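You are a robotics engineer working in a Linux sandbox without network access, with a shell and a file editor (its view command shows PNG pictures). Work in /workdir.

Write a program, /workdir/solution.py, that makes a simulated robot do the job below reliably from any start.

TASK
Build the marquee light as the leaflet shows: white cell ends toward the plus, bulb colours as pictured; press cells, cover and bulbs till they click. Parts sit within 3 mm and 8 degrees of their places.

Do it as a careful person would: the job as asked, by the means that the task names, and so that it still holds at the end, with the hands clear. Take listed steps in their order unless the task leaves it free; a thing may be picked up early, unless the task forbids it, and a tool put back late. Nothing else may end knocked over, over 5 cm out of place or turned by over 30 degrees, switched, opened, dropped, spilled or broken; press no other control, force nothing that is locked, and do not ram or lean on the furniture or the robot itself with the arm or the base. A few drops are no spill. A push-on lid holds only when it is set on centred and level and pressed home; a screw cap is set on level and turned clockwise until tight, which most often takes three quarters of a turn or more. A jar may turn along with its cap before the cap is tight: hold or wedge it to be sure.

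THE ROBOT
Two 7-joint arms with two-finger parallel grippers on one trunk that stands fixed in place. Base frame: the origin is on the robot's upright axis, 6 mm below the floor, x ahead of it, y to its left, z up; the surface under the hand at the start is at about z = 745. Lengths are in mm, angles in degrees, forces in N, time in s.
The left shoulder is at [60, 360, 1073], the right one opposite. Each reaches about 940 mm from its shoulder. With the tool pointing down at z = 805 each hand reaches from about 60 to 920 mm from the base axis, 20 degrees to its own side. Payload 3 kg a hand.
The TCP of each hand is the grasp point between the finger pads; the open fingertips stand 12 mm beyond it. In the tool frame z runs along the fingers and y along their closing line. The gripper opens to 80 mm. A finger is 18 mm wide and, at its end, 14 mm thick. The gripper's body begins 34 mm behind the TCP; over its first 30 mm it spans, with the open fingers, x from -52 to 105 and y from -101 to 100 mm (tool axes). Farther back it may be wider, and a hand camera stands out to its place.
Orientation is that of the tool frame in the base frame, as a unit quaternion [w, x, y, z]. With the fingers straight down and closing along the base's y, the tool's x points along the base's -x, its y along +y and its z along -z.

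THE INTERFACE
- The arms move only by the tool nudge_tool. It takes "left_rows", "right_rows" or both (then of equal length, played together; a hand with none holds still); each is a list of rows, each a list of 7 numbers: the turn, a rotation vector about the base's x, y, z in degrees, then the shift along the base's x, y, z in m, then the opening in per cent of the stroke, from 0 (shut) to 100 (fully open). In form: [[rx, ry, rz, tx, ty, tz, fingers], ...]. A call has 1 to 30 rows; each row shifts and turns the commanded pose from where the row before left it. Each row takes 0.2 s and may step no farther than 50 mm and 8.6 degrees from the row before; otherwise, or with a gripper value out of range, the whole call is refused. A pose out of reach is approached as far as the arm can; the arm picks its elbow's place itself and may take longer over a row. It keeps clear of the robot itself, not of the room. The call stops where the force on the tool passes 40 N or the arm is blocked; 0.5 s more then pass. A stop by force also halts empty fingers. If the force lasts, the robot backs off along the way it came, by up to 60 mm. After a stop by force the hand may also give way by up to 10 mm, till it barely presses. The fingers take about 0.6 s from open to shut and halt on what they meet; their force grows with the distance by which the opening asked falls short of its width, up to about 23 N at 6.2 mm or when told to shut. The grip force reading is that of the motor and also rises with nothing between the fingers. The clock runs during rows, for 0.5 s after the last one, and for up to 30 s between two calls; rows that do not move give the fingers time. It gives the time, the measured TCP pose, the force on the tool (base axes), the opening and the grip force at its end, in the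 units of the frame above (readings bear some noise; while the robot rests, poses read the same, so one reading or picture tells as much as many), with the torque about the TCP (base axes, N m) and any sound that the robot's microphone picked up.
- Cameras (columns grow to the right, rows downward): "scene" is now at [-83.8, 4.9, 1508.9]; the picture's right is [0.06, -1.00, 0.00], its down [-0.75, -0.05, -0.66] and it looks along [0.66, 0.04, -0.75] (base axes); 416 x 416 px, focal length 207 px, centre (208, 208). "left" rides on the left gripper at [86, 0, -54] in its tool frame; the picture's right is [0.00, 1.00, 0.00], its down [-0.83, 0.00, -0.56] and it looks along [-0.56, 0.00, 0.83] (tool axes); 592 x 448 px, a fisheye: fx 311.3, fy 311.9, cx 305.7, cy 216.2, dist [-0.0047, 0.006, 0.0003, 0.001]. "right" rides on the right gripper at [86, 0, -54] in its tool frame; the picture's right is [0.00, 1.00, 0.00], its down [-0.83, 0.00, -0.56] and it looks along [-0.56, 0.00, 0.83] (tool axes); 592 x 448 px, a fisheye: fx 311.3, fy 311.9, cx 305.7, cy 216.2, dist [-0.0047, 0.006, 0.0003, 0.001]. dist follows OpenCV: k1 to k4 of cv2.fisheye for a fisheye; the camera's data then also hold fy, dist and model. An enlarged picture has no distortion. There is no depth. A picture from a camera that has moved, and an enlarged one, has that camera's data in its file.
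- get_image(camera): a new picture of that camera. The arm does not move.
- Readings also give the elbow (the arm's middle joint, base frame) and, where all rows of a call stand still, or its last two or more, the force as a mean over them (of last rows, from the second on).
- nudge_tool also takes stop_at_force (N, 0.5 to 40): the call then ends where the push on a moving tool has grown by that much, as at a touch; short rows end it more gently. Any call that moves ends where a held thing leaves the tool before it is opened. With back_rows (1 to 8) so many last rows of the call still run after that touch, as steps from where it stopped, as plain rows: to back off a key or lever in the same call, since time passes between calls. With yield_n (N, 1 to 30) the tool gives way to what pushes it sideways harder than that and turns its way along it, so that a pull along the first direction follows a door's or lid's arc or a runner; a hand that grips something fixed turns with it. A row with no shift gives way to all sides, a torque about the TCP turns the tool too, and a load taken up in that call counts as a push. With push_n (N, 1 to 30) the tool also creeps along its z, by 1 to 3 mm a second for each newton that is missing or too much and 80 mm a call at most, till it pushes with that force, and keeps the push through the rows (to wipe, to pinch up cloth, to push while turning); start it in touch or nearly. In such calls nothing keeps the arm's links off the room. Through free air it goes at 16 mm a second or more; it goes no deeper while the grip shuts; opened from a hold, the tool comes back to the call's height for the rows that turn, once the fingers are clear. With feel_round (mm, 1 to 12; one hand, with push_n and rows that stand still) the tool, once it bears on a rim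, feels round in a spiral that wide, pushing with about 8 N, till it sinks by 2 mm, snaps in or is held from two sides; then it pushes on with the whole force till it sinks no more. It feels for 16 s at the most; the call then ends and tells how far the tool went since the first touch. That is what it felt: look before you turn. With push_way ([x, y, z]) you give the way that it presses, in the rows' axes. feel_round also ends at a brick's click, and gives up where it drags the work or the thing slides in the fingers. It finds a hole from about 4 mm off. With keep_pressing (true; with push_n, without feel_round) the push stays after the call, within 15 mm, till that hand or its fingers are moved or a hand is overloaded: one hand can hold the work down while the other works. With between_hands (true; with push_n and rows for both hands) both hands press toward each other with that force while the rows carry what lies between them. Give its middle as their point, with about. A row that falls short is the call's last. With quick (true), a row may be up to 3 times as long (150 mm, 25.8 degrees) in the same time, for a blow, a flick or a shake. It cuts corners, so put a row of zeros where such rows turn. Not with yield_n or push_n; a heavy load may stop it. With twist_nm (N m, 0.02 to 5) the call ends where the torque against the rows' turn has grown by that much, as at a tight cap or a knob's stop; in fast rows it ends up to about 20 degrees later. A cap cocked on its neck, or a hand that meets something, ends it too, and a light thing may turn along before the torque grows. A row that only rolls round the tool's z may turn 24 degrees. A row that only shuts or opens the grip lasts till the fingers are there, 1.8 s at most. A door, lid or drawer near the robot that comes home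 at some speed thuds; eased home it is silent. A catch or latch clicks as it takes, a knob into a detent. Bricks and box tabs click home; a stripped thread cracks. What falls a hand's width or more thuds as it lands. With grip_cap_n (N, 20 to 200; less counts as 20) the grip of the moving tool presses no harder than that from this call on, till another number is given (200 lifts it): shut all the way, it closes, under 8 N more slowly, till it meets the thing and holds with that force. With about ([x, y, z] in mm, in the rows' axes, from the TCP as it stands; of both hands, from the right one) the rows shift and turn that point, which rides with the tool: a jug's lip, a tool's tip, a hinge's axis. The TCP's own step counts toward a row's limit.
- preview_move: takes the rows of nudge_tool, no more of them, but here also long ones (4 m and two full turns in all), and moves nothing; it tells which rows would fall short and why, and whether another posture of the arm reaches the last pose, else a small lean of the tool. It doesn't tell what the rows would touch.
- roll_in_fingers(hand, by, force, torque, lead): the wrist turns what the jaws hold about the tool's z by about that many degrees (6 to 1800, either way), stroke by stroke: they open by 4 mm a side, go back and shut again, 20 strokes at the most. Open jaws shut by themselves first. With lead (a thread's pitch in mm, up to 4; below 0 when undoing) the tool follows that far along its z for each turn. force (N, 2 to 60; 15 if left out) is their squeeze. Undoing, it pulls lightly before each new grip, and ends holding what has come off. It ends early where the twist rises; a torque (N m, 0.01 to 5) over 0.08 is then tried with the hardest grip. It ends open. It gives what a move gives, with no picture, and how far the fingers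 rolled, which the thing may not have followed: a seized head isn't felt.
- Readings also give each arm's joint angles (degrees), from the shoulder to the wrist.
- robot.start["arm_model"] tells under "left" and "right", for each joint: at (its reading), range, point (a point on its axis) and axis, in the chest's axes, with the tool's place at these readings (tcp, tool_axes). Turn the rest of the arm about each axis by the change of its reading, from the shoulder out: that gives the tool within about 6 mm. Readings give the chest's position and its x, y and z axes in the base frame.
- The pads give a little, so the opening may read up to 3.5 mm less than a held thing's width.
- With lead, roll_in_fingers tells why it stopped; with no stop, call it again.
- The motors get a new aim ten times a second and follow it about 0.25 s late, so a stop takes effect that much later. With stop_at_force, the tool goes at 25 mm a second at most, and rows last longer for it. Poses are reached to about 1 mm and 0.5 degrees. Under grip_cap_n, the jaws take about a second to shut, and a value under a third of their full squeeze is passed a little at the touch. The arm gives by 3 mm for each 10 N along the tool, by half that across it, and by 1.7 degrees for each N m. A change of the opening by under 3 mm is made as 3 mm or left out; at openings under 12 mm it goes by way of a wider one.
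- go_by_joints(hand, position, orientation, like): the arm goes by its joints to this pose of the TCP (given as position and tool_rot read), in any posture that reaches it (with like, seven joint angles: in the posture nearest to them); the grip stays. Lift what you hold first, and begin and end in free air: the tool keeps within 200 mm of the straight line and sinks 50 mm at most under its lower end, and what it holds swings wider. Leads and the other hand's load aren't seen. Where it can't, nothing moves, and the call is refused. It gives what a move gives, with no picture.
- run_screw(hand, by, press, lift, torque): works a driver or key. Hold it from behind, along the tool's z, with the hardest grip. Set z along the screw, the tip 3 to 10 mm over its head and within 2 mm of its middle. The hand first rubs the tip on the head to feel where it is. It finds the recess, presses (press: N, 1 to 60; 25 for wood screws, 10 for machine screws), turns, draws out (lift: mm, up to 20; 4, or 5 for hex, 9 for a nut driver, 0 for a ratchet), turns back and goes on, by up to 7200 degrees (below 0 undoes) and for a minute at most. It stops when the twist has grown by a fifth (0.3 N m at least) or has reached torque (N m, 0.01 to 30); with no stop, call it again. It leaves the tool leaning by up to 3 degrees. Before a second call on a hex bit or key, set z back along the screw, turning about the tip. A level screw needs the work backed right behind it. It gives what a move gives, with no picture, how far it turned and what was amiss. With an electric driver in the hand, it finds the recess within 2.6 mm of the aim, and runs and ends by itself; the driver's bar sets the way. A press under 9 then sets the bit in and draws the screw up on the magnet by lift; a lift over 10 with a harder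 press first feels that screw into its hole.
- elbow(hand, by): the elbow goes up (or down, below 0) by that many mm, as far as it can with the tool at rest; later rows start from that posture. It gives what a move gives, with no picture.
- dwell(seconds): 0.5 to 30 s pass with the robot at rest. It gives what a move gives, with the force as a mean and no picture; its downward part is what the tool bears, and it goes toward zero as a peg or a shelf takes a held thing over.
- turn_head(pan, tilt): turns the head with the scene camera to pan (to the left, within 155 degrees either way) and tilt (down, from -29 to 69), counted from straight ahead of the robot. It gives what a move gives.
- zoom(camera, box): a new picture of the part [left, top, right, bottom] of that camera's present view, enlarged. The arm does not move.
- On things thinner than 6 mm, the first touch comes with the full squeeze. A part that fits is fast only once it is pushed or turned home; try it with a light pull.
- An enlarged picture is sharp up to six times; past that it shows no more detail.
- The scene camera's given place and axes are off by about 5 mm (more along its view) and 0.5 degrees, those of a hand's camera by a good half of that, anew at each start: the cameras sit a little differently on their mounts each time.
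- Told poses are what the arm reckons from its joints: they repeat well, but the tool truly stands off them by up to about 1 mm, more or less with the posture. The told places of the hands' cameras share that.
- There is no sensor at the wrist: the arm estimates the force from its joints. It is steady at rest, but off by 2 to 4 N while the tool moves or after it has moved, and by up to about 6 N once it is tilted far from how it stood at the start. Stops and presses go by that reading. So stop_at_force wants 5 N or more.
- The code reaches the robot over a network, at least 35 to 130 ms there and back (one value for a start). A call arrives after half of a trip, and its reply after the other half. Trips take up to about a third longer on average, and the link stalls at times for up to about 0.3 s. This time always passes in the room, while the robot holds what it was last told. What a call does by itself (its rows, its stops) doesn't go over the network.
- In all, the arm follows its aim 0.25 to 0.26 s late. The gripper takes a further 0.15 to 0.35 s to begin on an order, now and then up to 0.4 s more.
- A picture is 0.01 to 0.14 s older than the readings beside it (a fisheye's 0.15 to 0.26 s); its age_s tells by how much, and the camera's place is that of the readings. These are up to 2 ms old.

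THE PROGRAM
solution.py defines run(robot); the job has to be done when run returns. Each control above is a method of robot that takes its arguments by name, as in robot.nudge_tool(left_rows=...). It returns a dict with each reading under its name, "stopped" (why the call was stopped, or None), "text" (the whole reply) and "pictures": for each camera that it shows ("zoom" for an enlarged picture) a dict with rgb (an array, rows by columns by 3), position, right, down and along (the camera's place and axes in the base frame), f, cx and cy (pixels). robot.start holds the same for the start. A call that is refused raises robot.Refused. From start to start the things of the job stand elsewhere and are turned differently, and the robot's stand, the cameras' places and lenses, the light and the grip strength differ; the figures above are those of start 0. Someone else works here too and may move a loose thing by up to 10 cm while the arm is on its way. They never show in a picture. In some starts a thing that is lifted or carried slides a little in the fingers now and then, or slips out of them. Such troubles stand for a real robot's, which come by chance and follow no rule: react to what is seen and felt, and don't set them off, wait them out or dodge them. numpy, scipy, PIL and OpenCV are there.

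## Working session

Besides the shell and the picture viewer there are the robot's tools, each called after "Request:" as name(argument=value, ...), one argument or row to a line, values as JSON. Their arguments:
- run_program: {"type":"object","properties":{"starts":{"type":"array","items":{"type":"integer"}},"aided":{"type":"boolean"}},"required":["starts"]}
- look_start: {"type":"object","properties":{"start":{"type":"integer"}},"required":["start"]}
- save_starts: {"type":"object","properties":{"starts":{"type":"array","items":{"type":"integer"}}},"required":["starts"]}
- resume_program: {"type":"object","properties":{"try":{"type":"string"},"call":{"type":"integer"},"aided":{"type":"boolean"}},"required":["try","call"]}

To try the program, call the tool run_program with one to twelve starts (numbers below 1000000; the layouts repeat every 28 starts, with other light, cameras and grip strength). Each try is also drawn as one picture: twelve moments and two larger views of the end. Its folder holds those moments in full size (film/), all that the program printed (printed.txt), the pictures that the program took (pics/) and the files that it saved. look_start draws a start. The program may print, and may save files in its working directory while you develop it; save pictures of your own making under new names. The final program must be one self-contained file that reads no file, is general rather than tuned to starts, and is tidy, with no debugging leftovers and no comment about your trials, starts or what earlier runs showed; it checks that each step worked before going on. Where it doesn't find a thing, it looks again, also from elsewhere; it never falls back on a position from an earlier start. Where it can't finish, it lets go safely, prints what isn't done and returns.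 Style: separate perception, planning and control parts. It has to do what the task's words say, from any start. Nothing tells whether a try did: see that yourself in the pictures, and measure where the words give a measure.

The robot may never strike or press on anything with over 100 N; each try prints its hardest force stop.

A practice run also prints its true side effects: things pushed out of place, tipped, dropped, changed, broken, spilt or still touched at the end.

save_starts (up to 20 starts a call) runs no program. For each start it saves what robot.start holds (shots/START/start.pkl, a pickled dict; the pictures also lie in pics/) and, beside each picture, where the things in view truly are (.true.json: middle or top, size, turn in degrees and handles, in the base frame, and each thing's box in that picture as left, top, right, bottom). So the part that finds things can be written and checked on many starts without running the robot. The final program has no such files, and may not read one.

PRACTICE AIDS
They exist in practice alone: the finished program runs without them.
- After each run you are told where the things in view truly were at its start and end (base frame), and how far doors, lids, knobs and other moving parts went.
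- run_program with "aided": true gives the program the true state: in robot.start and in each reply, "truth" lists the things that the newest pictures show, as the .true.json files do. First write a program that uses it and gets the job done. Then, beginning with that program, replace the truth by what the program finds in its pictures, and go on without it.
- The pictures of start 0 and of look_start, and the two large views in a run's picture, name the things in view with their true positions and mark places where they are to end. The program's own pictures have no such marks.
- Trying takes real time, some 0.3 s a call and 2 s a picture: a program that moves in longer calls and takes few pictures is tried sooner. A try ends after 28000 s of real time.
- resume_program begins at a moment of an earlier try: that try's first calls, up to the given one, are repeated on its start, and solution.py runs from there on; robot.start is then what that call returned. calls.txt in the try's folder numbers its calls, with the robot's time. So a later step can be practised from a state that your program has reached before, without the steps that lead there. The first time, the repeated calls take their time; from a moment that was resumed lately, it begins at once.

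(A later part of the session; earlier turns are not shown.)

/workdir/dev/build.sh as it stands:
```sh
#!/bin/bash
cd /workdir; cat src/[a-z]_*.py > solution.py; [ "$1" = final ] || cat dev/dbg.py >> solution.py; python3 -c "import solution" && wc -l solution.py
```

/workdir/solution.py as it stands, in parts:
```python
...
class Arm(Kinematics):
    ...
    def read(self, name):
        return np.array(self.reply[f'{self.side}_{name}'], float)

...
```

```bash
cd /workdir && awk '/^PLAN .* cover/{p=1} p' runs/036_start118/log.txt | grep -v -E " err " | cut -c1-150
```

```text
PLAN 2 233.4 cover [521.2 12.1 736.9 2.6 0.0 -0.0] left c=1.9 r=578 [0.0 0.0 10.0 180.0 0.0 5.5 1.0] -> [502.0 345.9 770.7 101.8 -0.0 -0.0] [0.0 -90.2
    hover v32 [-0.5 -0.7 0.3 0.0 0.0 0.0] 0.99
    board v33 [-0.4 -0.8 0.2 -0.0] 0.99 z737.6
    held v35 [0.2 0.1 0.2] [0.3 -0.2 0.1] 0.99 w 28.3
    tool [501.2 347.7 771.0 101.6 -0.2 0.1]
    probe [501.2 347.7] True
    board v36 [0.4 0.4 -0.2 -0.0] 0.90 z737.4
    check v36 cover 0.74 [2.1 0.0 0.2 2.1 0.0 0.0] True
    ! 297.1 None  the force on the tool changed by as much as  [502.3 345.5 792.1] [-0.8 0.8 2.5] 0.0
    PRESS_HOME False
    board v37 [-0.2 0.1 -0.2 0.0] 0.90 z737.2
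    check v37 cover 0.73 [2.4 0.1 0.2 1.6 0.0 0.0] True
    ! 320.6 None  the force on the tool changed by as much as  [502.7 345.1 791.9] [0.0 1.5 2.0] 0.0
    PRESS_HOME False
    board v38 [0.3 0.2 0.1 -0.0] 0.90 z737.3
    check v38 cover 0.73 [2.7 0.2 0.2 1.6 0.0 0.0] False
PLAN 3 339.1 cover [501.0 346.9 759.0 101.9 5.1 -0.0] left c=1.9 r=441 [0.0 0.0 10.0 180.0 0.0 5.5 1.0] -> [502.4 344.4 770.5 -78.1 5.1 -0.0] [0.0 -90
    hover v40 [0.0 -0.4 -0.2 -0.0 0.3 0.0] 0.98
    board v41 [-0.6 -0.7 0.5 0.0] 1.00 z737.9
    held v43 [0.2 0.4 -0.4] [0.2 -0.3 0.1] 0.98 w 28.3
    tool [501.5 343.5 770.6 -78.4 5.1 0.0]
    probe [501.5 343.5] True
    ! 370.5 snap None [501.7 343.1 770.1] [-0.4 0.9 18.3] 28.3
    board v44 [-0.3 0.3 -0.8 0.0] 0.94 z737.1
Stopping: dev stop
Not done: 1 x numeral five not fitted
Not done: 1 x numeral one not fitted
Not done: 4 x pink bulb not fitted
Not done: 4 x yellow bulb not fitted
Not done: 4 x teal bulb not fitted
END sim 388 real 333 cpu 35
```

```bash
cd /workdir && dev/build.sh final && awk 'length>120' solution.py | wc -l; grep -n -i -E "dbg|debug|pickle|open\(|truth|imwrite|dev stop|start [0-9]|trial|TODO" solution.py; tail -12 solution.py; md5sum solution.py
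```

```text
2036 solution.py
0

def run(robot):
    job = Job(robot)
    try:
        job.get_bearings()
        for kind, seats in STEPS:
            job.fill(kind, seats)
        print('All parts are in their places.')
    except (Unfinished, Setback, robot.Refused) as reason:
        print(f'Stopping: {reason}')
    job.withdraw()
    job.report()
41b0ebad530036154569874078c8f75b  solution.py
```

Request:
run_program(
  starts=[127,128,129,130,131,132,133,134,135,136,137,138],
  aided=false,
)

```text
start 127: the program ran to its end; ended at 1397 s after 843 calls; force stops 0; side effects: none; picture: runs/037_start127/film.png
truly, at the start (base frame, mm): marquee board middle [576.0, 135.0, 764.0], turned -94.0 degrees; gold numeral one middle [591.0, 463.0, 755.0], turned -59.0 degrees; gold numeral five middle [837.0, 274.0, 755.0], turned 84.0 degrees; pink globe bulb middle [503.0, -217.0, 758.0], turned 178.0 degrees; yellow globe bulb middle [841.0, 52.0, 758.0], turned -53.0 degrees; teal globe bulb middle [889.0, 72.0, 758.0], turned -70.0 degrees; pink globe bulb middle [751.0, 35.0, 759.0], turned -122.0 degrees; yellow globe bulb middle [648.0, -291.0, 759.0], turned 169.0 degrees; teal globe bulb middle [753.0, -32.0, 759.0], turned 164.0 degrees; pink globe bulb middle [484.0, -53.0, 758.0], turned 86.0 degrees; yellow globe bulb middle [571.0, -200.0, 759.0], turned -160.0 degrees; teal globe bulb middle [775.0, 144.0, 759.0], turned -80.0 degrees; pink globe bulb middle [592.0, -35.0, 759.0], turned -28.0 degrees; yellow globe bulb middle [856.0, -21.0, 759.0], turned -47.0 degrees; teal globe bulb middle [586.0, -262.0, 759.0], turned -74.0 degrees; light cell middle [590.0, -320.0, 756.0], turned -122.0 degrees
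truly, at the end (base frame, mm): marquee board middle [575.0, 134.0, 764.0], turned -94.0 degrees; gold numeral one middle [603.0, 215.0, 771.0], turned -94.0 degrees; gold numeral five middle [593.0, 84.0, 771.0], turned -94.0 degrees; pink globe bulb middle [660.0, 114.0, 785.0], turned -148.0 degrees; yellow globe bulb middle [623.0, 203.0, 785.0], turned -40.0 degrees; teal globe bulb middle [607.0, 70.0, 785.0], turned 54.0 degrees; pink globe bulb middle [566.0, 50.0, 785.0], turned -171.0 degrees; yellow globe bulb middle [530.0, 78.0, 785.0], turned -78.0 degrees; teal globe bulb middle [580.0, 206.0, 785.0], turned -17.0 degrees; pink globe bulb middle [666.0, 200.0, 785.0], turned -16.0 degrees; yellow globe bulb middle [608.0, 117.0, 785.0], turned -95.0 degrees; teal globe bulb middle [657.0, 77.0, 785.0], turned 56.0 degrees; pink globe bulb middle [537.0, 209.0, 785.0], turned 172.0 degrees; yellow globe bulb middle [654.0, 40.0, 785.0], turned 37.0 degrees; teal globe bulb middle [541.0, 124.0, 785.0], turned -82.0 degrees; light cell middle [483.0, 112.0, 773.0], turned -94.0 degrees
All parts are in their places.

start 128: the program ran to its end; ended at 1350 s after 847 calls; force stops 0; side effects: none; picture: runs/037_start128/film.png
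truly, at the start (base frame, mm): marquee board middle [626.0, 121.0, 757.0], turned -93.0 degrees; gold numeral one middle [574.0, 551.0, 748.0], turned 121.0 degrees; gold numeral five middle [516.0, 367.0, 748.0], turned 81.0 degrees; pink globe bulb middle [684.0, -353.0, 751.0], turned -35.0 degrees; yellow globe bulb middle [812.0, -48.0, 751.0], turned -11.0 degrees; teal globe bulb middle [467.0, -175.0, 751.0], turned -144.0 degrees; pink globe bulb middle [420.0, -96.0, 751.0], turned -162.0 degrees; yellow globe bulb middle [828.0, -277.0, 751.0], turned 12.0 degrees; teal globe bulb middle [786.0, 36.0, 751.0], turned 47.0 degrees; pink globe bulb middle [772.0, -137.0, 751.0], turned -87.0 degrees; yellow globe bulb middle [533.0, -249.0, 751.0], turned 7.0 degrees; teal globe bulb middle [454.0, 166.0, 751.0], turned -55.0 degrees; pink globe bulb middle [762.0, -63.0, 751.0], turned -29.0 degrees; yellow globe bulb middle [463.0, -320.0, 751.0], turned -78.0 degrees; teal globe bulb middle [833.0, 84.0, 751.0], turned -47.0 degrees; light cell middle [446.0, -224.0, 749.0], turned -169.0 degrees
truly, at the end (base frame, mm): marquee board middle [623.0, 121.0, 757.0], turned -93.0 degrees; gold numeral one middle [648.0, 203.0, 764.0], turned -93.0 degrees; gold numeral five middle [642.0, 72.0, 764.0], turned -93.0 degrees; pink globe bulb middle [616.0, 37.0, 777.0], turned -94.0 degrees; yellow globe bulb middle [669.0, 191.0, 777.0], turned -164.0 degrees; teal globe bulb middle [589.0, 110.0, 777.0], turned 105.0 degrees; pink globe bulb middle [582.0, 196.0, 777.0], turned -26.0 degrees; yellow globe bulb middle [656.0, 105.0, 777.0], turned 143.0 degrees; teal globe bulb middle [706.0, 66.0, 777.0], turned 74.0 degrees; pink globe bulb middle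 [708.0, 103.0, 777.0], turned 50.0 degrees; yellow globe bulb middle [704.0, 29.0, 777.0], turned 54.0 degrees; teal globe bulb middle [625.0, 193.0, 777.0], turned -178.0 degrees; pink globe bulb middle [712.0, 189.0, 777.0], turned 52.0 degrees; yellow globe bulb middle [580.0, 64.0, 777.0], turned -69.0 degrees; teal globe bulb middle [657.0, 57.0, 777.0], turned 33.0 degrees; light cell middle [534.0, 155.0, 765.0], turned -92.0 degrees
All parts are in their places.

start 129: the program ran to its end; ended at 1459 s after 938 calls; force stops 0; side effects: none; picture: runs/037_start129/film.png
truly, at the start (base frame, mm): marquee board middle [663.0, 25.0, 751.0], turned -102.0 degrees; gold numeral one middle [623.0, 466.0, 742.0], turned 143.0 degrees; gold numeral five middle [619.0, 279.0, 742.0], turned -97.0 degrees; pink globe bulb middle [407.0, -269.0, 745.0], turned 152.0 degrees; yellow globe bulb middle [446.0, -89.0, 745.0], turned 106.0 degrees; teal globe bulb middle [516.0, -332.0, 746.0], turned -4.0 degrees; pink globe bulb middle [522.0, -254.0, 746.0], turned 165.0 degrees; yellow globe bulb middle [785.0, -172.0, 746.0], turned 176.0 degrees; teal globe bulb middle [831.0, -47.0, 746.0], turned -139.0 degrees; pink globe bulb middle [879.0, -215.0, 746.0], turned 24.0 degrees; yellow globe bulb middle [835.0, -348.0, 746.0], turned -35.0 degrees; teal globe bulb middle [624.0, -408.0, 746.0], turned -67.0 degrees; pink globe bulb middle [493.0, -396.0, 746.0], turned 150.0 degrees; yellow globe bulb middle [655.0, -140.0, 746.0], turned -174.0 degrees; teal globe bulb middle [406.0, -213.0, 746.0], turned -12.0 degrees; light cell middle [432.0, -144.0, 743.0], turned 14.0 degrees
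truly, at the end (base frame, mm): marquee board middle [657.0, 25.0, 751.0], turned -102.0 degrees; gold numeral one middle [695.0, 102.0, 758.0], turned -102.0 degrees; gold numeral five middle [667.0, -27.0, 758.0], turned -102.0 degrees; pink globe bulb middle [738.0, -6.0, 772.0], turned -90.0 degrees; yellow globe bulb middle [687.0, 4.0, 772.0], turned 80.0 degrees; teal globe bulb middle [622.0, 19.0, 772.0], turned 7.0 degrees; pink globe bulb middle [756.0, 78.0, 772.0], turned -168.0 degrees; yellow globe bulb middle [723.0, -79.0, 772.0], turned 109.0 degrees; teal globe bulb middle [671.0, 96.0, 772.0], turned -8.0 degrees; pink globe bulb middle [629.0, 105.0, 772.0], turned 163.0 degrees; yellow globe bulb middle [606.0, -25.0, 772.0], turned -89.0 degrees; teal globe bulb middle [731.0, -42.0, 772.0], turned -85.0 degrees; pink globe bulb middle [637.0, -57.0, 772.0], turned -102.0 degrees; yellow globe bulb middle [714.0, 87.0, 772.0], turned 108.0 degrees; teal globe bulb middle [681.0, -43.0, 772.0], turned 59.0 degrees; light cell middle [563.0, 15.0, 759.0], turned -102.0 degrees
All parts are in their places.

start 130: the program ran to its end; ended at 1598 s after 1016 calls; force stops 0; side effects: none; picture: runs/037_start130/film.png
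truly, at the start (base frame, mm): marquee board middle [738.0, 182.0, 758.0], turned -96.0 degrees; gold numeral one middle [551.0, 578.0, 749.0], turned 103.0 degrees; gold numeral five middle [666.0, 421.0, 749.0], turned -82.0 degrees; pink globe bulb middle [824.0, -136.0, 753.0], turned -170.0 degrees; yellow globe bulb middle [584.0, 239.0, 753.0], turned 3.0 degrees; teal globe bulb middle [524.0, 192.0, 752.0], turned 79.0 degrees; pink globe bulb middle [496.0, -144.0, 752.0], turned -76.0 degrees; yellow globe bulb middle [834.0, -264.0, 752.0], turned -89.0 degrees; teal globe bulb middle [743.0, -224.0, 753.0], turned 123.0 degrees; pink globe bulb middle [517.0, 45.0, 752.0], turned 76.0 degrees; yellow globe bulb middle [846.0, -32.0, 752.0], turned 8.0 degrees; teal globe bulb middle [662.0, -271.0, 753.0], turned -162.0 degrees; pink globe bulb middle [847.0, -79.0, 752.0], turned 122.0 degrees; yellow globe bulb middle [480.0, -24.0, 753.0], turned -85.0 degrees; teal globe bulb middle [571.0, 171.0, 753.0], turned -92.0 degrees; light cell middle [610.0, -291.0, 750.0], turned 63.0 degrees
truly, at the end (base frame, mm): marquee board middle [733.0, 180.0, 758.0], turned -96.0 degrees; gold numeral one middle [763.0, 260.0, 765.0], turned -96.0 degrees; gold numeral five middle [749.0, 129.0, 765.0], turned -96.0 degrees; pink globe bulb middle [696.0, 257.0, 779.0], turned -7.0 degrees; yellow globe bulb middle [686.0, 125.0, 779.0], turned 163.0 degrees; teal globe bulb middle [739.0, 252.0, 779.0], turned 150.0 degrees; pink globe bulb middle [817.0, 157.0, 779.0], turned 139.0 degrees; yellow globe bulb middle [765.0, 162.0, 779.0], turned -152.0 degrees; teal globe bulb middle [699.0, 171.0, 779.0], turned -150.0 degrees; pink globe bulb middle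 [826.0, 243.0, 779.0], turned 132.0 degrees; yellow globe bulb middle [783.0, 247.0, 779.0], turned 137.0 degrees; teal globe bulb middle [763.0, 115.0, 779.0], turned -132.0 degrees; pink globe bulb middle [721.0, 96.0, 779.0], turned -175.0 degrees; yellow globe bulb middle [809.0, 84.0, 779.0], turned -147.0 degrees; teal globe bulb middle [813.0, 121.0, 779.0], turned -133.0 degrees; light cell middle [646.0, 219.0, 766.0], turned -96.0 degrees
All parts are in their places.

start 131: the program ran to its end; ended at 1451 s after 900 calls; force stops 0; side effects: none; picture: runs/037_start131/film.png
truly, at the start (base frame, mm): marquee board middle [702.0, 10.0, 747.0], turned 173.0 degrees; gold numeral one middle [647.0, 482.0, 738.0], turned 91.0 degrees; gold numeral five middle [685.0, 278.0, 738.0], turned 12.0 degrees; pink globe bulb middle [636.0, -431.0, 742.0], turned -8.0 degrees; yellow globe bulb middle [410.0, -16.0, 742.0], turned -178.0 degrees; teal globe bulb middle [397.0, -143.0, 742.0], turned 28.0 degrees; pink globe bulb middle [479.0, -327.0, 742.0], turned -86.0 degrees; yellow globe bulb middle [495.0, -60.0, 742.0], turned 124.0 degrees; teal globe bulb middle [418.0, -262.0, 742.0], turned 65.0 degrees; pink globe bulb middle [707.0, -163.0, 742.0], turned -40.0 degrees; yellow globe bulb middle [652.0, -155.0, 742.0], turned -17.0 degrees; teal globe bulb middle [418.0, -321.0, 742.0], turned 43.0 degrees; pink globe bulb middle [746.0, -364.0, 742.0], turned -50.0 degrees; yellow globe bulb middle [724.0, -231.0, 742.0], turned -137.0 degrees; teal globe bulb middle [822.0, -286.0, 742.0], turned 57.0 degrees; light cell middle [717.0, -464.0, 739.0], turned 6.0 degrees
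truly, at the end (base frame, mm): marquee board middle [699.0, 11.0, 747.0], turned 173.0 degrees; gold numeral one middle [778.0, -20.0, 754.0], turned 173.0 degrees; gold numeral five middle [648.0, -4.0, 754.0], turned 173.0 degrees; pink globe bulb middle [614.0, 23.0, 768.0], turned 108.0 degrees; yellow globe bulb middle [644.0, 58.0, 768.0], turned 176.0 degrees; teal globe bulb middle [770.0, 3.0, 768.0], turned 107.0 degrees; pink globe bulb middle [775.0, 46.0, 768.0], turned -145.0 degrees; yellow globe bulb middle [601.0, -65.0, 768.0], turned -174.0 degrees; teal globe bulb middle [632.0, -19.0, 768.0], turned 132.0 degrees; pink globe bulb middle [760.0, -83.0, 768.0], turned 121.0 degrees; yellow globe bulb middle [765.0, -40.0, 768.0], turned -121.0 degrees; teal globe bulb middle [689.0, 45.0, 768.0], turned 125.0 degrees; pink globe bulb middle [675.0, -73.0, 768.0], turned 174.0 degrees; yellow globe bulb middle [680.0, -21.0, 768.0], turned -175.0 degrees; teal globe bulb middle [638.0, -69.0, 768.0], turned -36.0 degrees; light cell middle [680.0, 103.0, 755.0], turned 173.0 degrees
All parts are in their places.

start 132: the program ran to its end; ended at 1404 s after 864 calls; force stops 0; side effects: none; picture: runs/037_start132/film.png
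truly, at the start (base frame, mm): marquee board middle [588.0, 62.0, 751.0], turned -2.0 degrees; gold numeral one middle [655.0, 472.0, 742.0], turned 61.0 degrees; gold numeral five middle [754.0, 269.0, 742.0], turned -99.0 degrees; pink globe bulb middle [736.0, -389.0, 745.0], turned -94.0 degrees; yellow globe bulb middle [821.0, 67.0, 745.0], turned 91.0 degrees; teal globe bulb middle [776.0, -286.0, 746.0], turned -10.0 degrees; pink globe bulb middle [924.0, -343.0, 746.0], turned -39.0 degrees; yellow globe bulb middle [739.0, -102.0, 746.0], turned 51.0 degrees; teal globe bulb middle [626.0, -442.0, 745.0], turned -121.0 degrees; pink globe bulb middle [431.0, -350.0, 746.0], turned -25.0 degrees; yellow globe bulb middle [405.0, -274.0, 746.0], turned -144.0 degrees; teal globe bulb middle [802.0, -63.0, 746.0], turned -121.0 degrees; pink globe bulb middle [566.0, -389.0, 746.0], turned -162.0 degrees; yellow globe bulb middle [825.0, -223.0, 746.0], turned -16.0 degrees; teal globe bulb middle [796.0, -130.0, 746.0], turned 25.0 degrees; light cell middle [451.0, -125.0, 743.0], turned 96.0 degrees
truly, at the end (base frame, mm): marquee board middle [586.0, 61.0, 751.0], turned -2.0 degrees; gold numeral one middle [503.0, 85.0, 758.0], turned -2.0 degrees; gold numeral five middle [635.0, 80.0, 758.0], turned -2.0 degrees; pink globe bulb middle [603.0, 146.0, 772.0], turned 136.0 degrees; yellow globe bulb middle [602.0, 94.0, 772.0], turned -170.0 degrees; teal globe bulb middle [649.0, 95.0, 772.0], turned 142.0 degrees; pink globe bulb middle [670.0, 55.0, 772.0], turned 150.0 degrees; yellow globe bulb middle [643.0, 18.0, 772.0], turned -68.0 degrees; teal globe bulb middle [597.0, 27.0, 772.0], turned 9.0 degrees; pink globe bulb middle [517.0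, 150.0, 772.0], turned -14.0 degrees; yellow globe bulb middle [677.0, 143.0, 772.0], turned -2.0 degrees; teal globe bulb middle [514.0, 63.0, 772.0], turned 46.0 degrees; pink globe bulb middle [512.0, 20.0, 772.0], turned 45.0 degrees; yellow globe bulb middle [515.0, 107.0, 772.0], turned -140.0 degrees; teal globe bulb middle [640.0, 145.0, 772.0], turned 156.0 degrees; light cell middle [611.0, -30.0, 760.0], turned -2.0 degrees
Trying again: stopped in row 7 (right hand): the force on the tool changed by as much as was asked; the commanded pose now lies on the row's line, as far along as the tool got
All parts are in their places.

start 133: the program ran to its end; ended at 1312 s after 915 calls; force stops 0; side effects: none; picture: runs/037_start133/film.png
truly, at the start (base frame, mm): marquee board middle [631.0, -25.0, 754.0], turned -100.0 degrees; gold numeral one middle [680.0, 420.0, 745.0], turned 15.0 degrees; gold numeral five middle [606.0, 222.0, 745.0], turned -82.0 degrees; pink globe bulb middle [798.0, -139.0, 748.0], turned -27.0 degrees; yellow globe bulb middle [458.0, 1.0, 748.0], turned 125.0 degrees; teal globe bulb middle [699.0, -489.0, 748.0], turned -145.0 degrees; pink globe bulb middle [622.0, -516.0, 748.0], turned -11.0 degrees; yellow globe bulb middle [555.0, -509.0, 748.0], turned -77.0 degrees; teal globe bulb middle [445.0, -167.0, 748.0], turned -119.0 degrees; pink globe bulb middle [522.0, -185.0, 748.0], turned -124.0 degrees; yellow globe bulb middle [770.0, -330.0, 748.0], turned -43.0 degrees; teal globe bulb middle [401.0, -332.0, 748.0], turned -79.0 degrees; pink globe bulb middle [710.0, -377.0, 748.0], turned 62.0 degrees; yellow globe bulb middle [417.0, -379.0, 748.0], turned -19.0 degrees; teal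 globe bulb middle [726.0, -210.0, 748.0], turned 180.0 degrees; light cell middle [416.0, -84.0, 746.0], turned -68.0 degrees
truly, at the end (base frame, mm): marquee board middle [627.0, -26.0, 754.0], turned -100.0 degrees; gold numeral one middle [662.0, 52.0, 761.0], turned -100.0 degrees; gold numeral five middle [640.0, -78.0, 761.0], turned -100.0 degrees; pink globe bulb middle [597.0, 53.0, 775.0], turned -19.0 degrees; yellow globe bulb middle [697.0, -127.0, 775.0], turned -71.0 degrees; teal globe bulb middle [593.0, -33.0, 775.0], turned 170.0 degrees; pink globe bulb middle [710.0, -54.0, 775.0], turned -76.0 degrees; yellow globe bulb middle [577.0, -77.0, 775.0], turned 151.0 degrees; teal globe bulb middle [639.0, 45.0, 775.0], turned 157.0 degrees; pink globe bulb middle [725.0, 30.0, 775.0], turned 142.0 degrees; yellow globe bulb middle [682.0, 38.0, 775.0], turned 142.0 degrees; teal globe bulb middle [653.0, -93.0, 775.0], turned 52.0 degrees; pink globe bulb middle [610.0, -109.0, 775.0], turned 156.0 degrees; yellow globe bulb middle [658.0, -46.0, 775.0], turned 103.0 degrees; teal globe bulb middle [703.0, -91.0, 775.0], turned -69.0 degrees; light cell middle [544.0, 18.0, 762.0], turned -100.0 degrees
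Trying again: the cover is not where it was
All parts are in their places.

start 134: the program ran to its end; ended at 1466 s after 902 calls; force stops 0; side effects: none; picture: runs/037_start134/film.png
truly, at the start (base frame, mm): marquee board middle [677.0, -62.0, 762.0], turned 73.0 degrees; gold numeral one middle [928.0, 243.0, 753.0], turned -83.0 degrees; gold numeral five middle [677.0, 229.0, 753.0], turned -28.0 degrees; pink globe bulb middle [415.0, -480.0, 756.0], turned 142.0 degrees; yellow globe bulb middle [737.0, -248.0, 756.0], turned 100.0 degrees; teal globe bulb middle [808.0, -481.0, 756.0], turned 164.0 degrees; pink globe bulb middle [507.0, -97.0, 756.0], turned -17.0 degrees; yellow globe bulb middle [784.0, -395.0, 756.0], turned -63.0 degrees; teal globe bulb middle [811.0, -174.0, 756.0], turned 54.0 degrees; pink globe bulb middle [499.0, -375.0, 756.0], turned 103.0 degrees; yellow globe bulb middle [417.0, -310.0, 756.0], turned -121.0 degrees; teal globe bulb middle [429.0, -246.0, 756.0], turned 178.0 degrees; pink globe bulb middle [802.0, -324.0, 756.0], turned 129.0 degrees; yellow globe bulb middle [739.0, -541.0, 756.0], turned -164.0 degrees; teal globe bulb middle [464.0, -199.0, 756.0], turned 16.0 degrees; light cell middle [831.0, -271.0, 754.0], turned -32.0 degrees
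truly, at the end (base frame, mm): marquee board middle [673.0, -61.0, 762.0], turned 73.0 degrees; gold numeral one middle [629.0, -134.0, 769.0], turned 73.0 degrees; gold numeral five middle [668.0, -8.0, 769.0], turned 73.0 degrees; pink globe bulb middle [700.0, 20.0, 782.0], turned 139.0 degrees; yellow globe bulb middle [611.0, -117.0, 782.0], turned 158.0 degrees; teal globe bulb middle [709.0, -58.0, 782.0], turned 94.0 degrees; pink globe bulb middle [570.0, -105.0, 782.0], turned 154.0 degrees; yellow globe bulb middle [617.0, 48.0, 782.0], turned 162.0 degrees; teal globe bulb middle [654.0, -130.0, 782.0], turned 147.0 degrees; pink globe bulb middle [595.0, -23.0, 782.0], turned 168.0 degrees; yellow globe bulb middle [645.0, -37.0, 782.0], turned 144.0 degrees; teal globe bulb middle [656.0, 9.0, 782.0], turned -143.0 degrees; pink globe bulb middle [695.0, -142.0, 782.0], turned 106.0 degrees; yellow globe bulb middle [729.0, -15.0, 782.0], turned 74.0 degrees; teal globe bulb middle [606.0, 13.0, 782.0], turned 75.0 degrees; light cell middle [751.0, -115.0, 770.0], turned 74.0 degrees
Trying again: the numeral one has shifted in the fingers
All parts are in their places.

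start 135: the program ran to its end; ended at 1672 s after 1002 calls; force stops 0; side effects: none; picture: runs/037_start135/film.png
truly, at the start (base frame, mm): marquee board middle [660.0, 0.0, 749.0], turned -105.0 degrees; gold numeral one middle [656.0, 404.0, 740.0], turned -129.0 degrees; gold numeral five middle [795.0, 224.0, 740.0], turned -27.0 degrees; pink globe bulb middle [825.0, -127.0, 743.0], turned -87.0 degrees; yellow globe bulb middle [471.0, -45.0, 743.0], turned 169.0 degrees; teal globe bulb middle [690.0, -434.0, 743.0], turned -105.0 degrees; pink globe bulb middle [462.0, -350.0, 743.0], turned 176.0 degrees; yellow globe bulb middle [629.0, -481.0, 743.0], turned 66.0 degrees; teal globe bulb middle [769.0, -297.0, 743.0], turned 87.0 degrees; pink globe bulb middle [479.0, 3.0, 743.0], turned -116.0 degrees; yellow globe bulb middle [860.0, -376.0, 743.0], turned -53.0 degrees; teal globe bulb middle [816.0, -233.0, 743.0], turned -164.0 degrees; pink globe bulb middle [650.0, -166.0, 743.0], turned -167.0 degrees; yellow globe bulb middle [704.0, -184.0, 743.0], turned -60.0 degrees; teal globe bulb middle [584.0, -154.0, 743.0], turned -179.0 degrees; light cell middle [408.0, -216.0, 741.0], turned 45.0 degrees
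truly, at the end (base frame, mm): marquee board middle [657.0, -1.0, 749.0], turned -105.0 degrees; gold numeral one middle [698.0, 73.0, 756.0], turned -105.0 degrees; gold numeral five middle [665.0, -55.0, 756.0], turned -105.0 degrees; pink globe bulb middle [737.0, -37.0, 770.0], turned 112.0 degrees; yellow globe bulb middle [718.0, -108.0, 770.0], turned -69.0 degrees; teal globe bulb middle [622.0, -6.0, 770.0], turned -104.0 degrees; pink globe bulb middle [633.0, -83.0, 770.0], turned -93.0 degrees; yellow globe bulb middle [603.0, -49.0, 770.0], turned -94.0 degrees; teal globe bulb middle [728.0, -73.0, 770.0], turned -100.0 degrees; pink globe bulb middle [633.0, 79.0, 770.0], turned -28.0 degrees; yellow globe bulb middle [686.0, -25.0, 770.0], turned -103.0 degrees; teal globe bulb middle [677.0, -71.0, 770.0], turned 51.0 degrees; pink globe bulb middle [759.0, 46.0, 770.0], turned 166.0 degrees; yellow globe bulb middle [717.0, 57.0, 770.0], turned 106.0 degrees; teal globe bulb middle [675.0, 68.0, 770.0], turned 10.0 degrees; light cell middle [563.0, -7.0, 757.0], turned -105.0 degrees
Trying again: the board is no longer where it was
All parts are in their places.

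start 136: the program ran to its end; ended at 1812 s after 1128 calls; force stops 0; side effects: none; picture: runs/037_start136/film.png
truly, at the start (base frame, mm): marquee board middle [664.0, 139.0, 763.0], turned -86.0 degrees; gold numeral one middle [733.0, 523.0, 754.0], turned -46.0 degrees; gold numeral five middle [532.0, 395.0, 754.0], turned -65.0 degrees; pink globe bulb middle [627.0, -186.0, 758.0], turned 50.0 degrees; yellow globe bulb middle [604.0, -267.0, 758.0], turned 129.0 degrees; teal globe bulb middle [820.0, 15.0, 758.0], turned -131.0 degrees; pink globe bulb middle [723.0, -313.0, 758.0], turned -67.0 degrees; yellow globe bulb middle [603.0, -19.0, 758.0], turned 169.0 degrees; teal globe bulb middle [472.0, -98.0, 758.0], turned -151.0 degrees; pink globe bulb middle [862.0, -231.0, 758.0], turned 94.0 degrees; yellow globe bulb middle [496.0, 98.0, 758.0], turned -20.0 degrees; teal globe bulb middle [611.0, -336.0, 758.0], turned 141.0 degrees; pink globe bulb middle [693.0, -21.0, 758.0], turned -6.0 degrees; yellow globe bulb middle [843.0, -51.0, 758.0], turned -175.0 degrees; teal globe bulb middle [850.0, -92.0, 758.0], turned 28.0 degrees; light cell middle [600.0, -78.0, 762.0], turned -83.0 degrees
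truly, at the end (base frame, mm): marquee board middle [661.0, 139.0, 763.0], turned -86.0 degrees; gold numeral one middle [676.0, 224.0, 770.0], turned -86.0 degrees; gold numeral five middle [686.0, 92.0, 770.0], turned -86.0 degrees; pink globe bulb middle [665.0, 54.0, 784.0], turned -177.0 degrees; yellow globe bulb middle [626.0, 77.0, 784.0], turned -158.0 degrees; teal globe bulb middle [655.0, 211.0, 784.0], turned -158.0 degrees; pink globe bulb middle [748.0, 132.0, 784.0], turned -117.0 degrees; yellow globe bulb middle [754.0, 58.0, 784.0], turned -154.0 degrees; teal globe bulb middle [751.0, 95.0, 784.0], turned 81.0 degrees; pink globe bulb middle [741.0, 218.0, 784.0], turned 35.0 degrees; yellow globe bulb middle [696.0, 127.0, 784.0], turned 171.0 degrees; teal globe bulb middle [703.0, 80.0, 784.0], turned -128.0 degrees; pink globe bulb middle [612.0, 208.0, 784.0], turned -175.0 degrees; yellow globe bulb middle [698.0, 214.0, 784.0], turned 18.0 degrees; teal globe bulb middle [629.0, 123.0, 784.0], turned -178.0 degrees; light cell middle [574.0, 103.0, 772.0], turned -86.0 degrees
Trying again: the fingers missed the cell
Trying again: the fingers missed the cell
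Trying again: stopped in row 7 (right hand): the force on the tool changed by as much as was asked; the commanded pose now lies on the row's line, as far along as the tool got
Trying again: stopped in row 7 (left hand): the held thing left the tool; the commanded pose is now the measured one
All parts are in their places.

start 137: the program ran to its end; ended at 1569 s after 946 calls; force stops 0; side effects: none; picture: runs/037_start137/film.png
truly, at the start (base frame, mm): marquee board middle [554.0, -86.0, 751.0], turned -3.0 degrees; gold numeral one middle [704.0, 251.0, 742.0], turned 21.0 degrees; gold numeral five middle [822.0, 45.0, 742.0], turned -7.0 degrees; pink globe bulb middle [781.0, -431.0, 746.0], turned -171.0 degrees; yellow globe bulb middle [503.0, -389.0, 745.0], turned 53.0 degrees; teal globe bulb middle [399.0, -421.0, 745.0], turned -114.0 degrees; pink globe bulb middle [824.0, -207.0, 746.0], turned 65.0 degrees; yellow globe bulb middle [644.0, -587.0, 746.0], turned 89.0 degrees; teal globe bulb middle [453.0, -546.0, 746.0], turned 22.0 degrees; pink globe bulb middle [704.0, -530.0, 746.0], turned 153.0 degrees; yellow globe bulb middle [567.0, -545.0, 746.0], turned -109.0 degrees; teal globe bulb middle [799.0, -292.0, 746.0], turned 153.0 degrees; pink globe bulb middle [790.0, -139.0, 746.0], turned -16.0 degrees; yellow globe bulb middle [543.0, -445.0, 746.0], turned -87.0 degrees; teal globe bulb middle [462.0, -454.0, 746.0], turned -71.0 degrees; light cell middle [430.0, -366.0, 743.0], turned -20.0 degrees
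truly, at the end (base frame, mm): marquee board middle [552.0, -86.0, 751.0], turned -3.0 degrees; gold numeral one middle [470.0, -60.0, 758.0], turned -3.0 degrees; gold numeral five middle [602.0, -67.0, 758.0], turned -3.0 degrees; pink globe bulb middle [571.0, -1.0, 772.0], turned 9.0 degrees; yellow globe bulb middle [482.0, -39.0, 772.0], turned 63.0 degrees; teal globe bulb middle [608.0, -3.0, 772.0], turned -16.0 degrees; pink globe bulb middle [478.0, -126.0, 772.0], turned 52.0 degrees; yellow globe bulb middle [609.0, -130.0, 772.0], turned 7.0 degrees; teal globe bulb middle [563.0, -120.0, 772.0], turned -39.0 degrees; pink globe bulb middle [637.0, -93.0, 772.0], turned -79.0 degrees; yellow globe bulb middle [569.0, -53.0, 772.0], turned 8.0 degrees; teal globe bulb middle [480.0, -83.0, 772.0], turned 45.0 degrees; pink globe bulb middle [485.0, 4.0, 772.0], turned -5.0 degrees; yellow globe bulb middle [644.0, -5.0, 772.0], turned 33.0 degrees; teal globe bulb middle [616.0, -53.0, 772.0], turned 146.0 degrees; light cell middle [518.0, -174.0, 759.0], turned -4.0 degrees
Trying again: the cover is not where it was
All parts are in their places.

start 138: the program ran to its end; ended at 1471 s after 912 calls; force stops 0; side effects: none; picture: runs/037_start138/film.png
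truly, at the start (base frame, mm): marquee board middle [632.0, 273.0, 748.0], turned -87.0 degrees; gold numeral one middle [477.0, 468.0, 739.0], turned -92.0 degrees; gold numeral five middle [683.0, 502.0, 739.0], turned -96.0 degrees; pink globe bulb middle [881.0, 40.0, 743.0], turned 160.0 degrees; yellow globe bulb middle [445.0, 288.0, 743.0], turned 17.0 degrees; teal globe bulb middle [772.0, -146.0, 743.0], turned 55.0 degrees; pink globe bulb middle [684.0, -175.0, 743.0], turned -1.0 degrees; yellow globe bulb middle [450.0, 69.0, 742.0], turned 162.0 degrees; teal globe bulb middle [729.0, 65.0, 755.0], turned -90.0 degrees; pink globe bulb middle [452.0, -44.0, 743.0], turned -84.0 degrees; yellow globe bulb middle [560.0, -31.0, 743.0], turned -115.0 degrees; teal globe bulb middle [471.0, 157.0, 743.0], turned 42.0 degrees; pink globe bulb middle [841.0, 89.0, 742.0], turned -21.0 degrees; yellow globe bulb middle [827.0, -30.0, 743.0], turned -93.0 degrees; teal globe bulb middle [805.0, 146.0, 743.0], turned -34.0 degrees; light cell middle [506.0, 92.0, 742.0], turned 98.0 degrees
truly, at the end (base frame, mm): marquee board middle [628.0, 272.0, 748.0], turned -87.0 degrees; gold numeral one middle [645.0, 357.0, 755.0], turned -87.0 degrees; gold numeral five middle [651.0, 224.0, 755.0], turned -87.0 degrees; pink globe bulb middle [710.0, 349.0, 769.0], turned 98.0 degrees; yellow globe bulb middle [591.0, 211.0, 769.0], turned -73.0 degrees; teal globe bulb middle [596.0, 257.0, 769.0], turned 176.0 degrees; pink globe bulb middle [714.0, 263.0, 769.0], turned 14.0 degrees; yellow globe bulb middle [667.0, 346.0, 769.0], turned -4.0 degrees; teal globe bulb middle [668.0, 212.0, 769.0], turned -36.0 degrees; pink globe bulb middle [630.0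, 187.0, 769.0], turned -98.0 degrees; yellow globe bulb middle [718.0, 189.0, 769.0], turned 63.0 degrees; teal globe bulb middle [623.0, 344.0, 769.0], turned -17.0 degrees; pink globe bulb middle [580.0, 342.0, 769.0], turned 75.0 degrees; yellow globe bulb middle [662.0, 259.0, 769.0], turned -10.0 degrees; teal globe bulb middle [716.0, 226.0, 769.0], turned 84.0 degrees; light cell middle [539.0, 238.0, 757.0], turned -87.0 degrees
Trying again: stopped in row 5 (left hand): the held thing left the tool; the commanded pose is now the measured one
All parts are in their places.
```

```bash
cd /workdir && md5sum solution.py && wc -l solution.py && ls runs | tail -15 && ls runs/037_start136 && python -c "import ast;ast.parse(open('solution.py').read());print('ok')" && grep -n -i -E "open\(|imwrite|truth|pickle|debug|start [0-9]" solution.py | head
```

```text
41b0ebad530036154569874078c8f75b  solution.py
2036 solution.py
035_start121
035_start124
036_start118
037_start127
037_start128
037_start129
037_start130
037_start131
037_start132
037_start133
037_start134
037_start135
037_start136
037_start137
037_start138
calls.txt
film
film.png
pics
printed.txt
solution.py
ok
```

View /workdir/runs/037_start136/film.png

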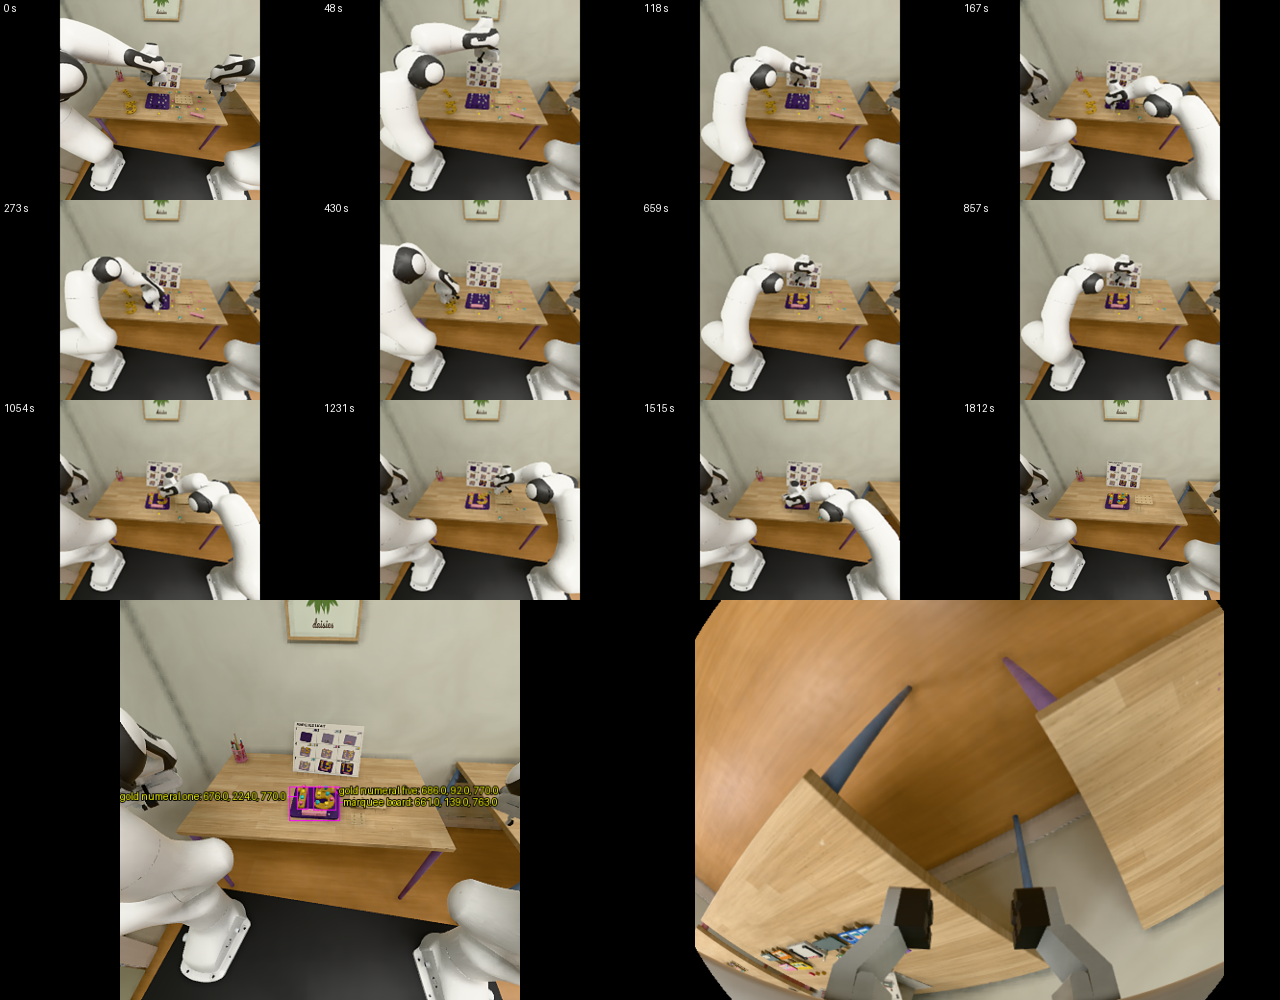

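```bash
cd /workdir && md5sum runs/037_*/solution.py | awk '{print $1}' | sort | uniq -c; for d in runs/037_*; do echo "== $d"; cat $d/printed.txt | cut -c1-200 | tail -12; done
```

```text
     12 41b0ebad530036154569874078c8f75b
== runs/037_start127
All parts are in their places.
== runs/037_start128
All parts are in their places.
== runs/037_start129
All parts are in their places.
== runs/037_start130
All parts are in their places.
== runs/037_start131
All parts are in their places.
== runs/037_start132
Trying again: stopped in row 7 (right hand): the force on the tool changed by as much as was asked; the commanded pose now lies on the row's line, as far along as the tool got
All parts are in their places.
== runs/037_start133
Trying again: the cover is not where it was
All parts are in their places.
== runs/037_start134
Trying again: the numeral one has shifted in the fingers
All parts are in their places.
== runs/037_start135
Trying again: the board is no longer where it was
All parts are in their places.
== runs/037_start136
Trying again: the fingers missed the cell
Trying again: the fingers missed the cell
Trying again: stopped in row 7 (right hand): the force on the tool changed by as much as was asked; the commanded pose now lies on the row's line, as far along as the tool got
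Trying again: stopped in row 7 (left hand): the held thing left the tool; the commanded pose is now the measured one
All parts are in their places.
== runs/037_start137
Trying again: the cover is not where it was
All parts are in their places.
== runs/037_start138
Trying again: stopped in row 5 (left hand): the held thing left the tool; the commanded pose is now the measured one
All parts are in their places.
```

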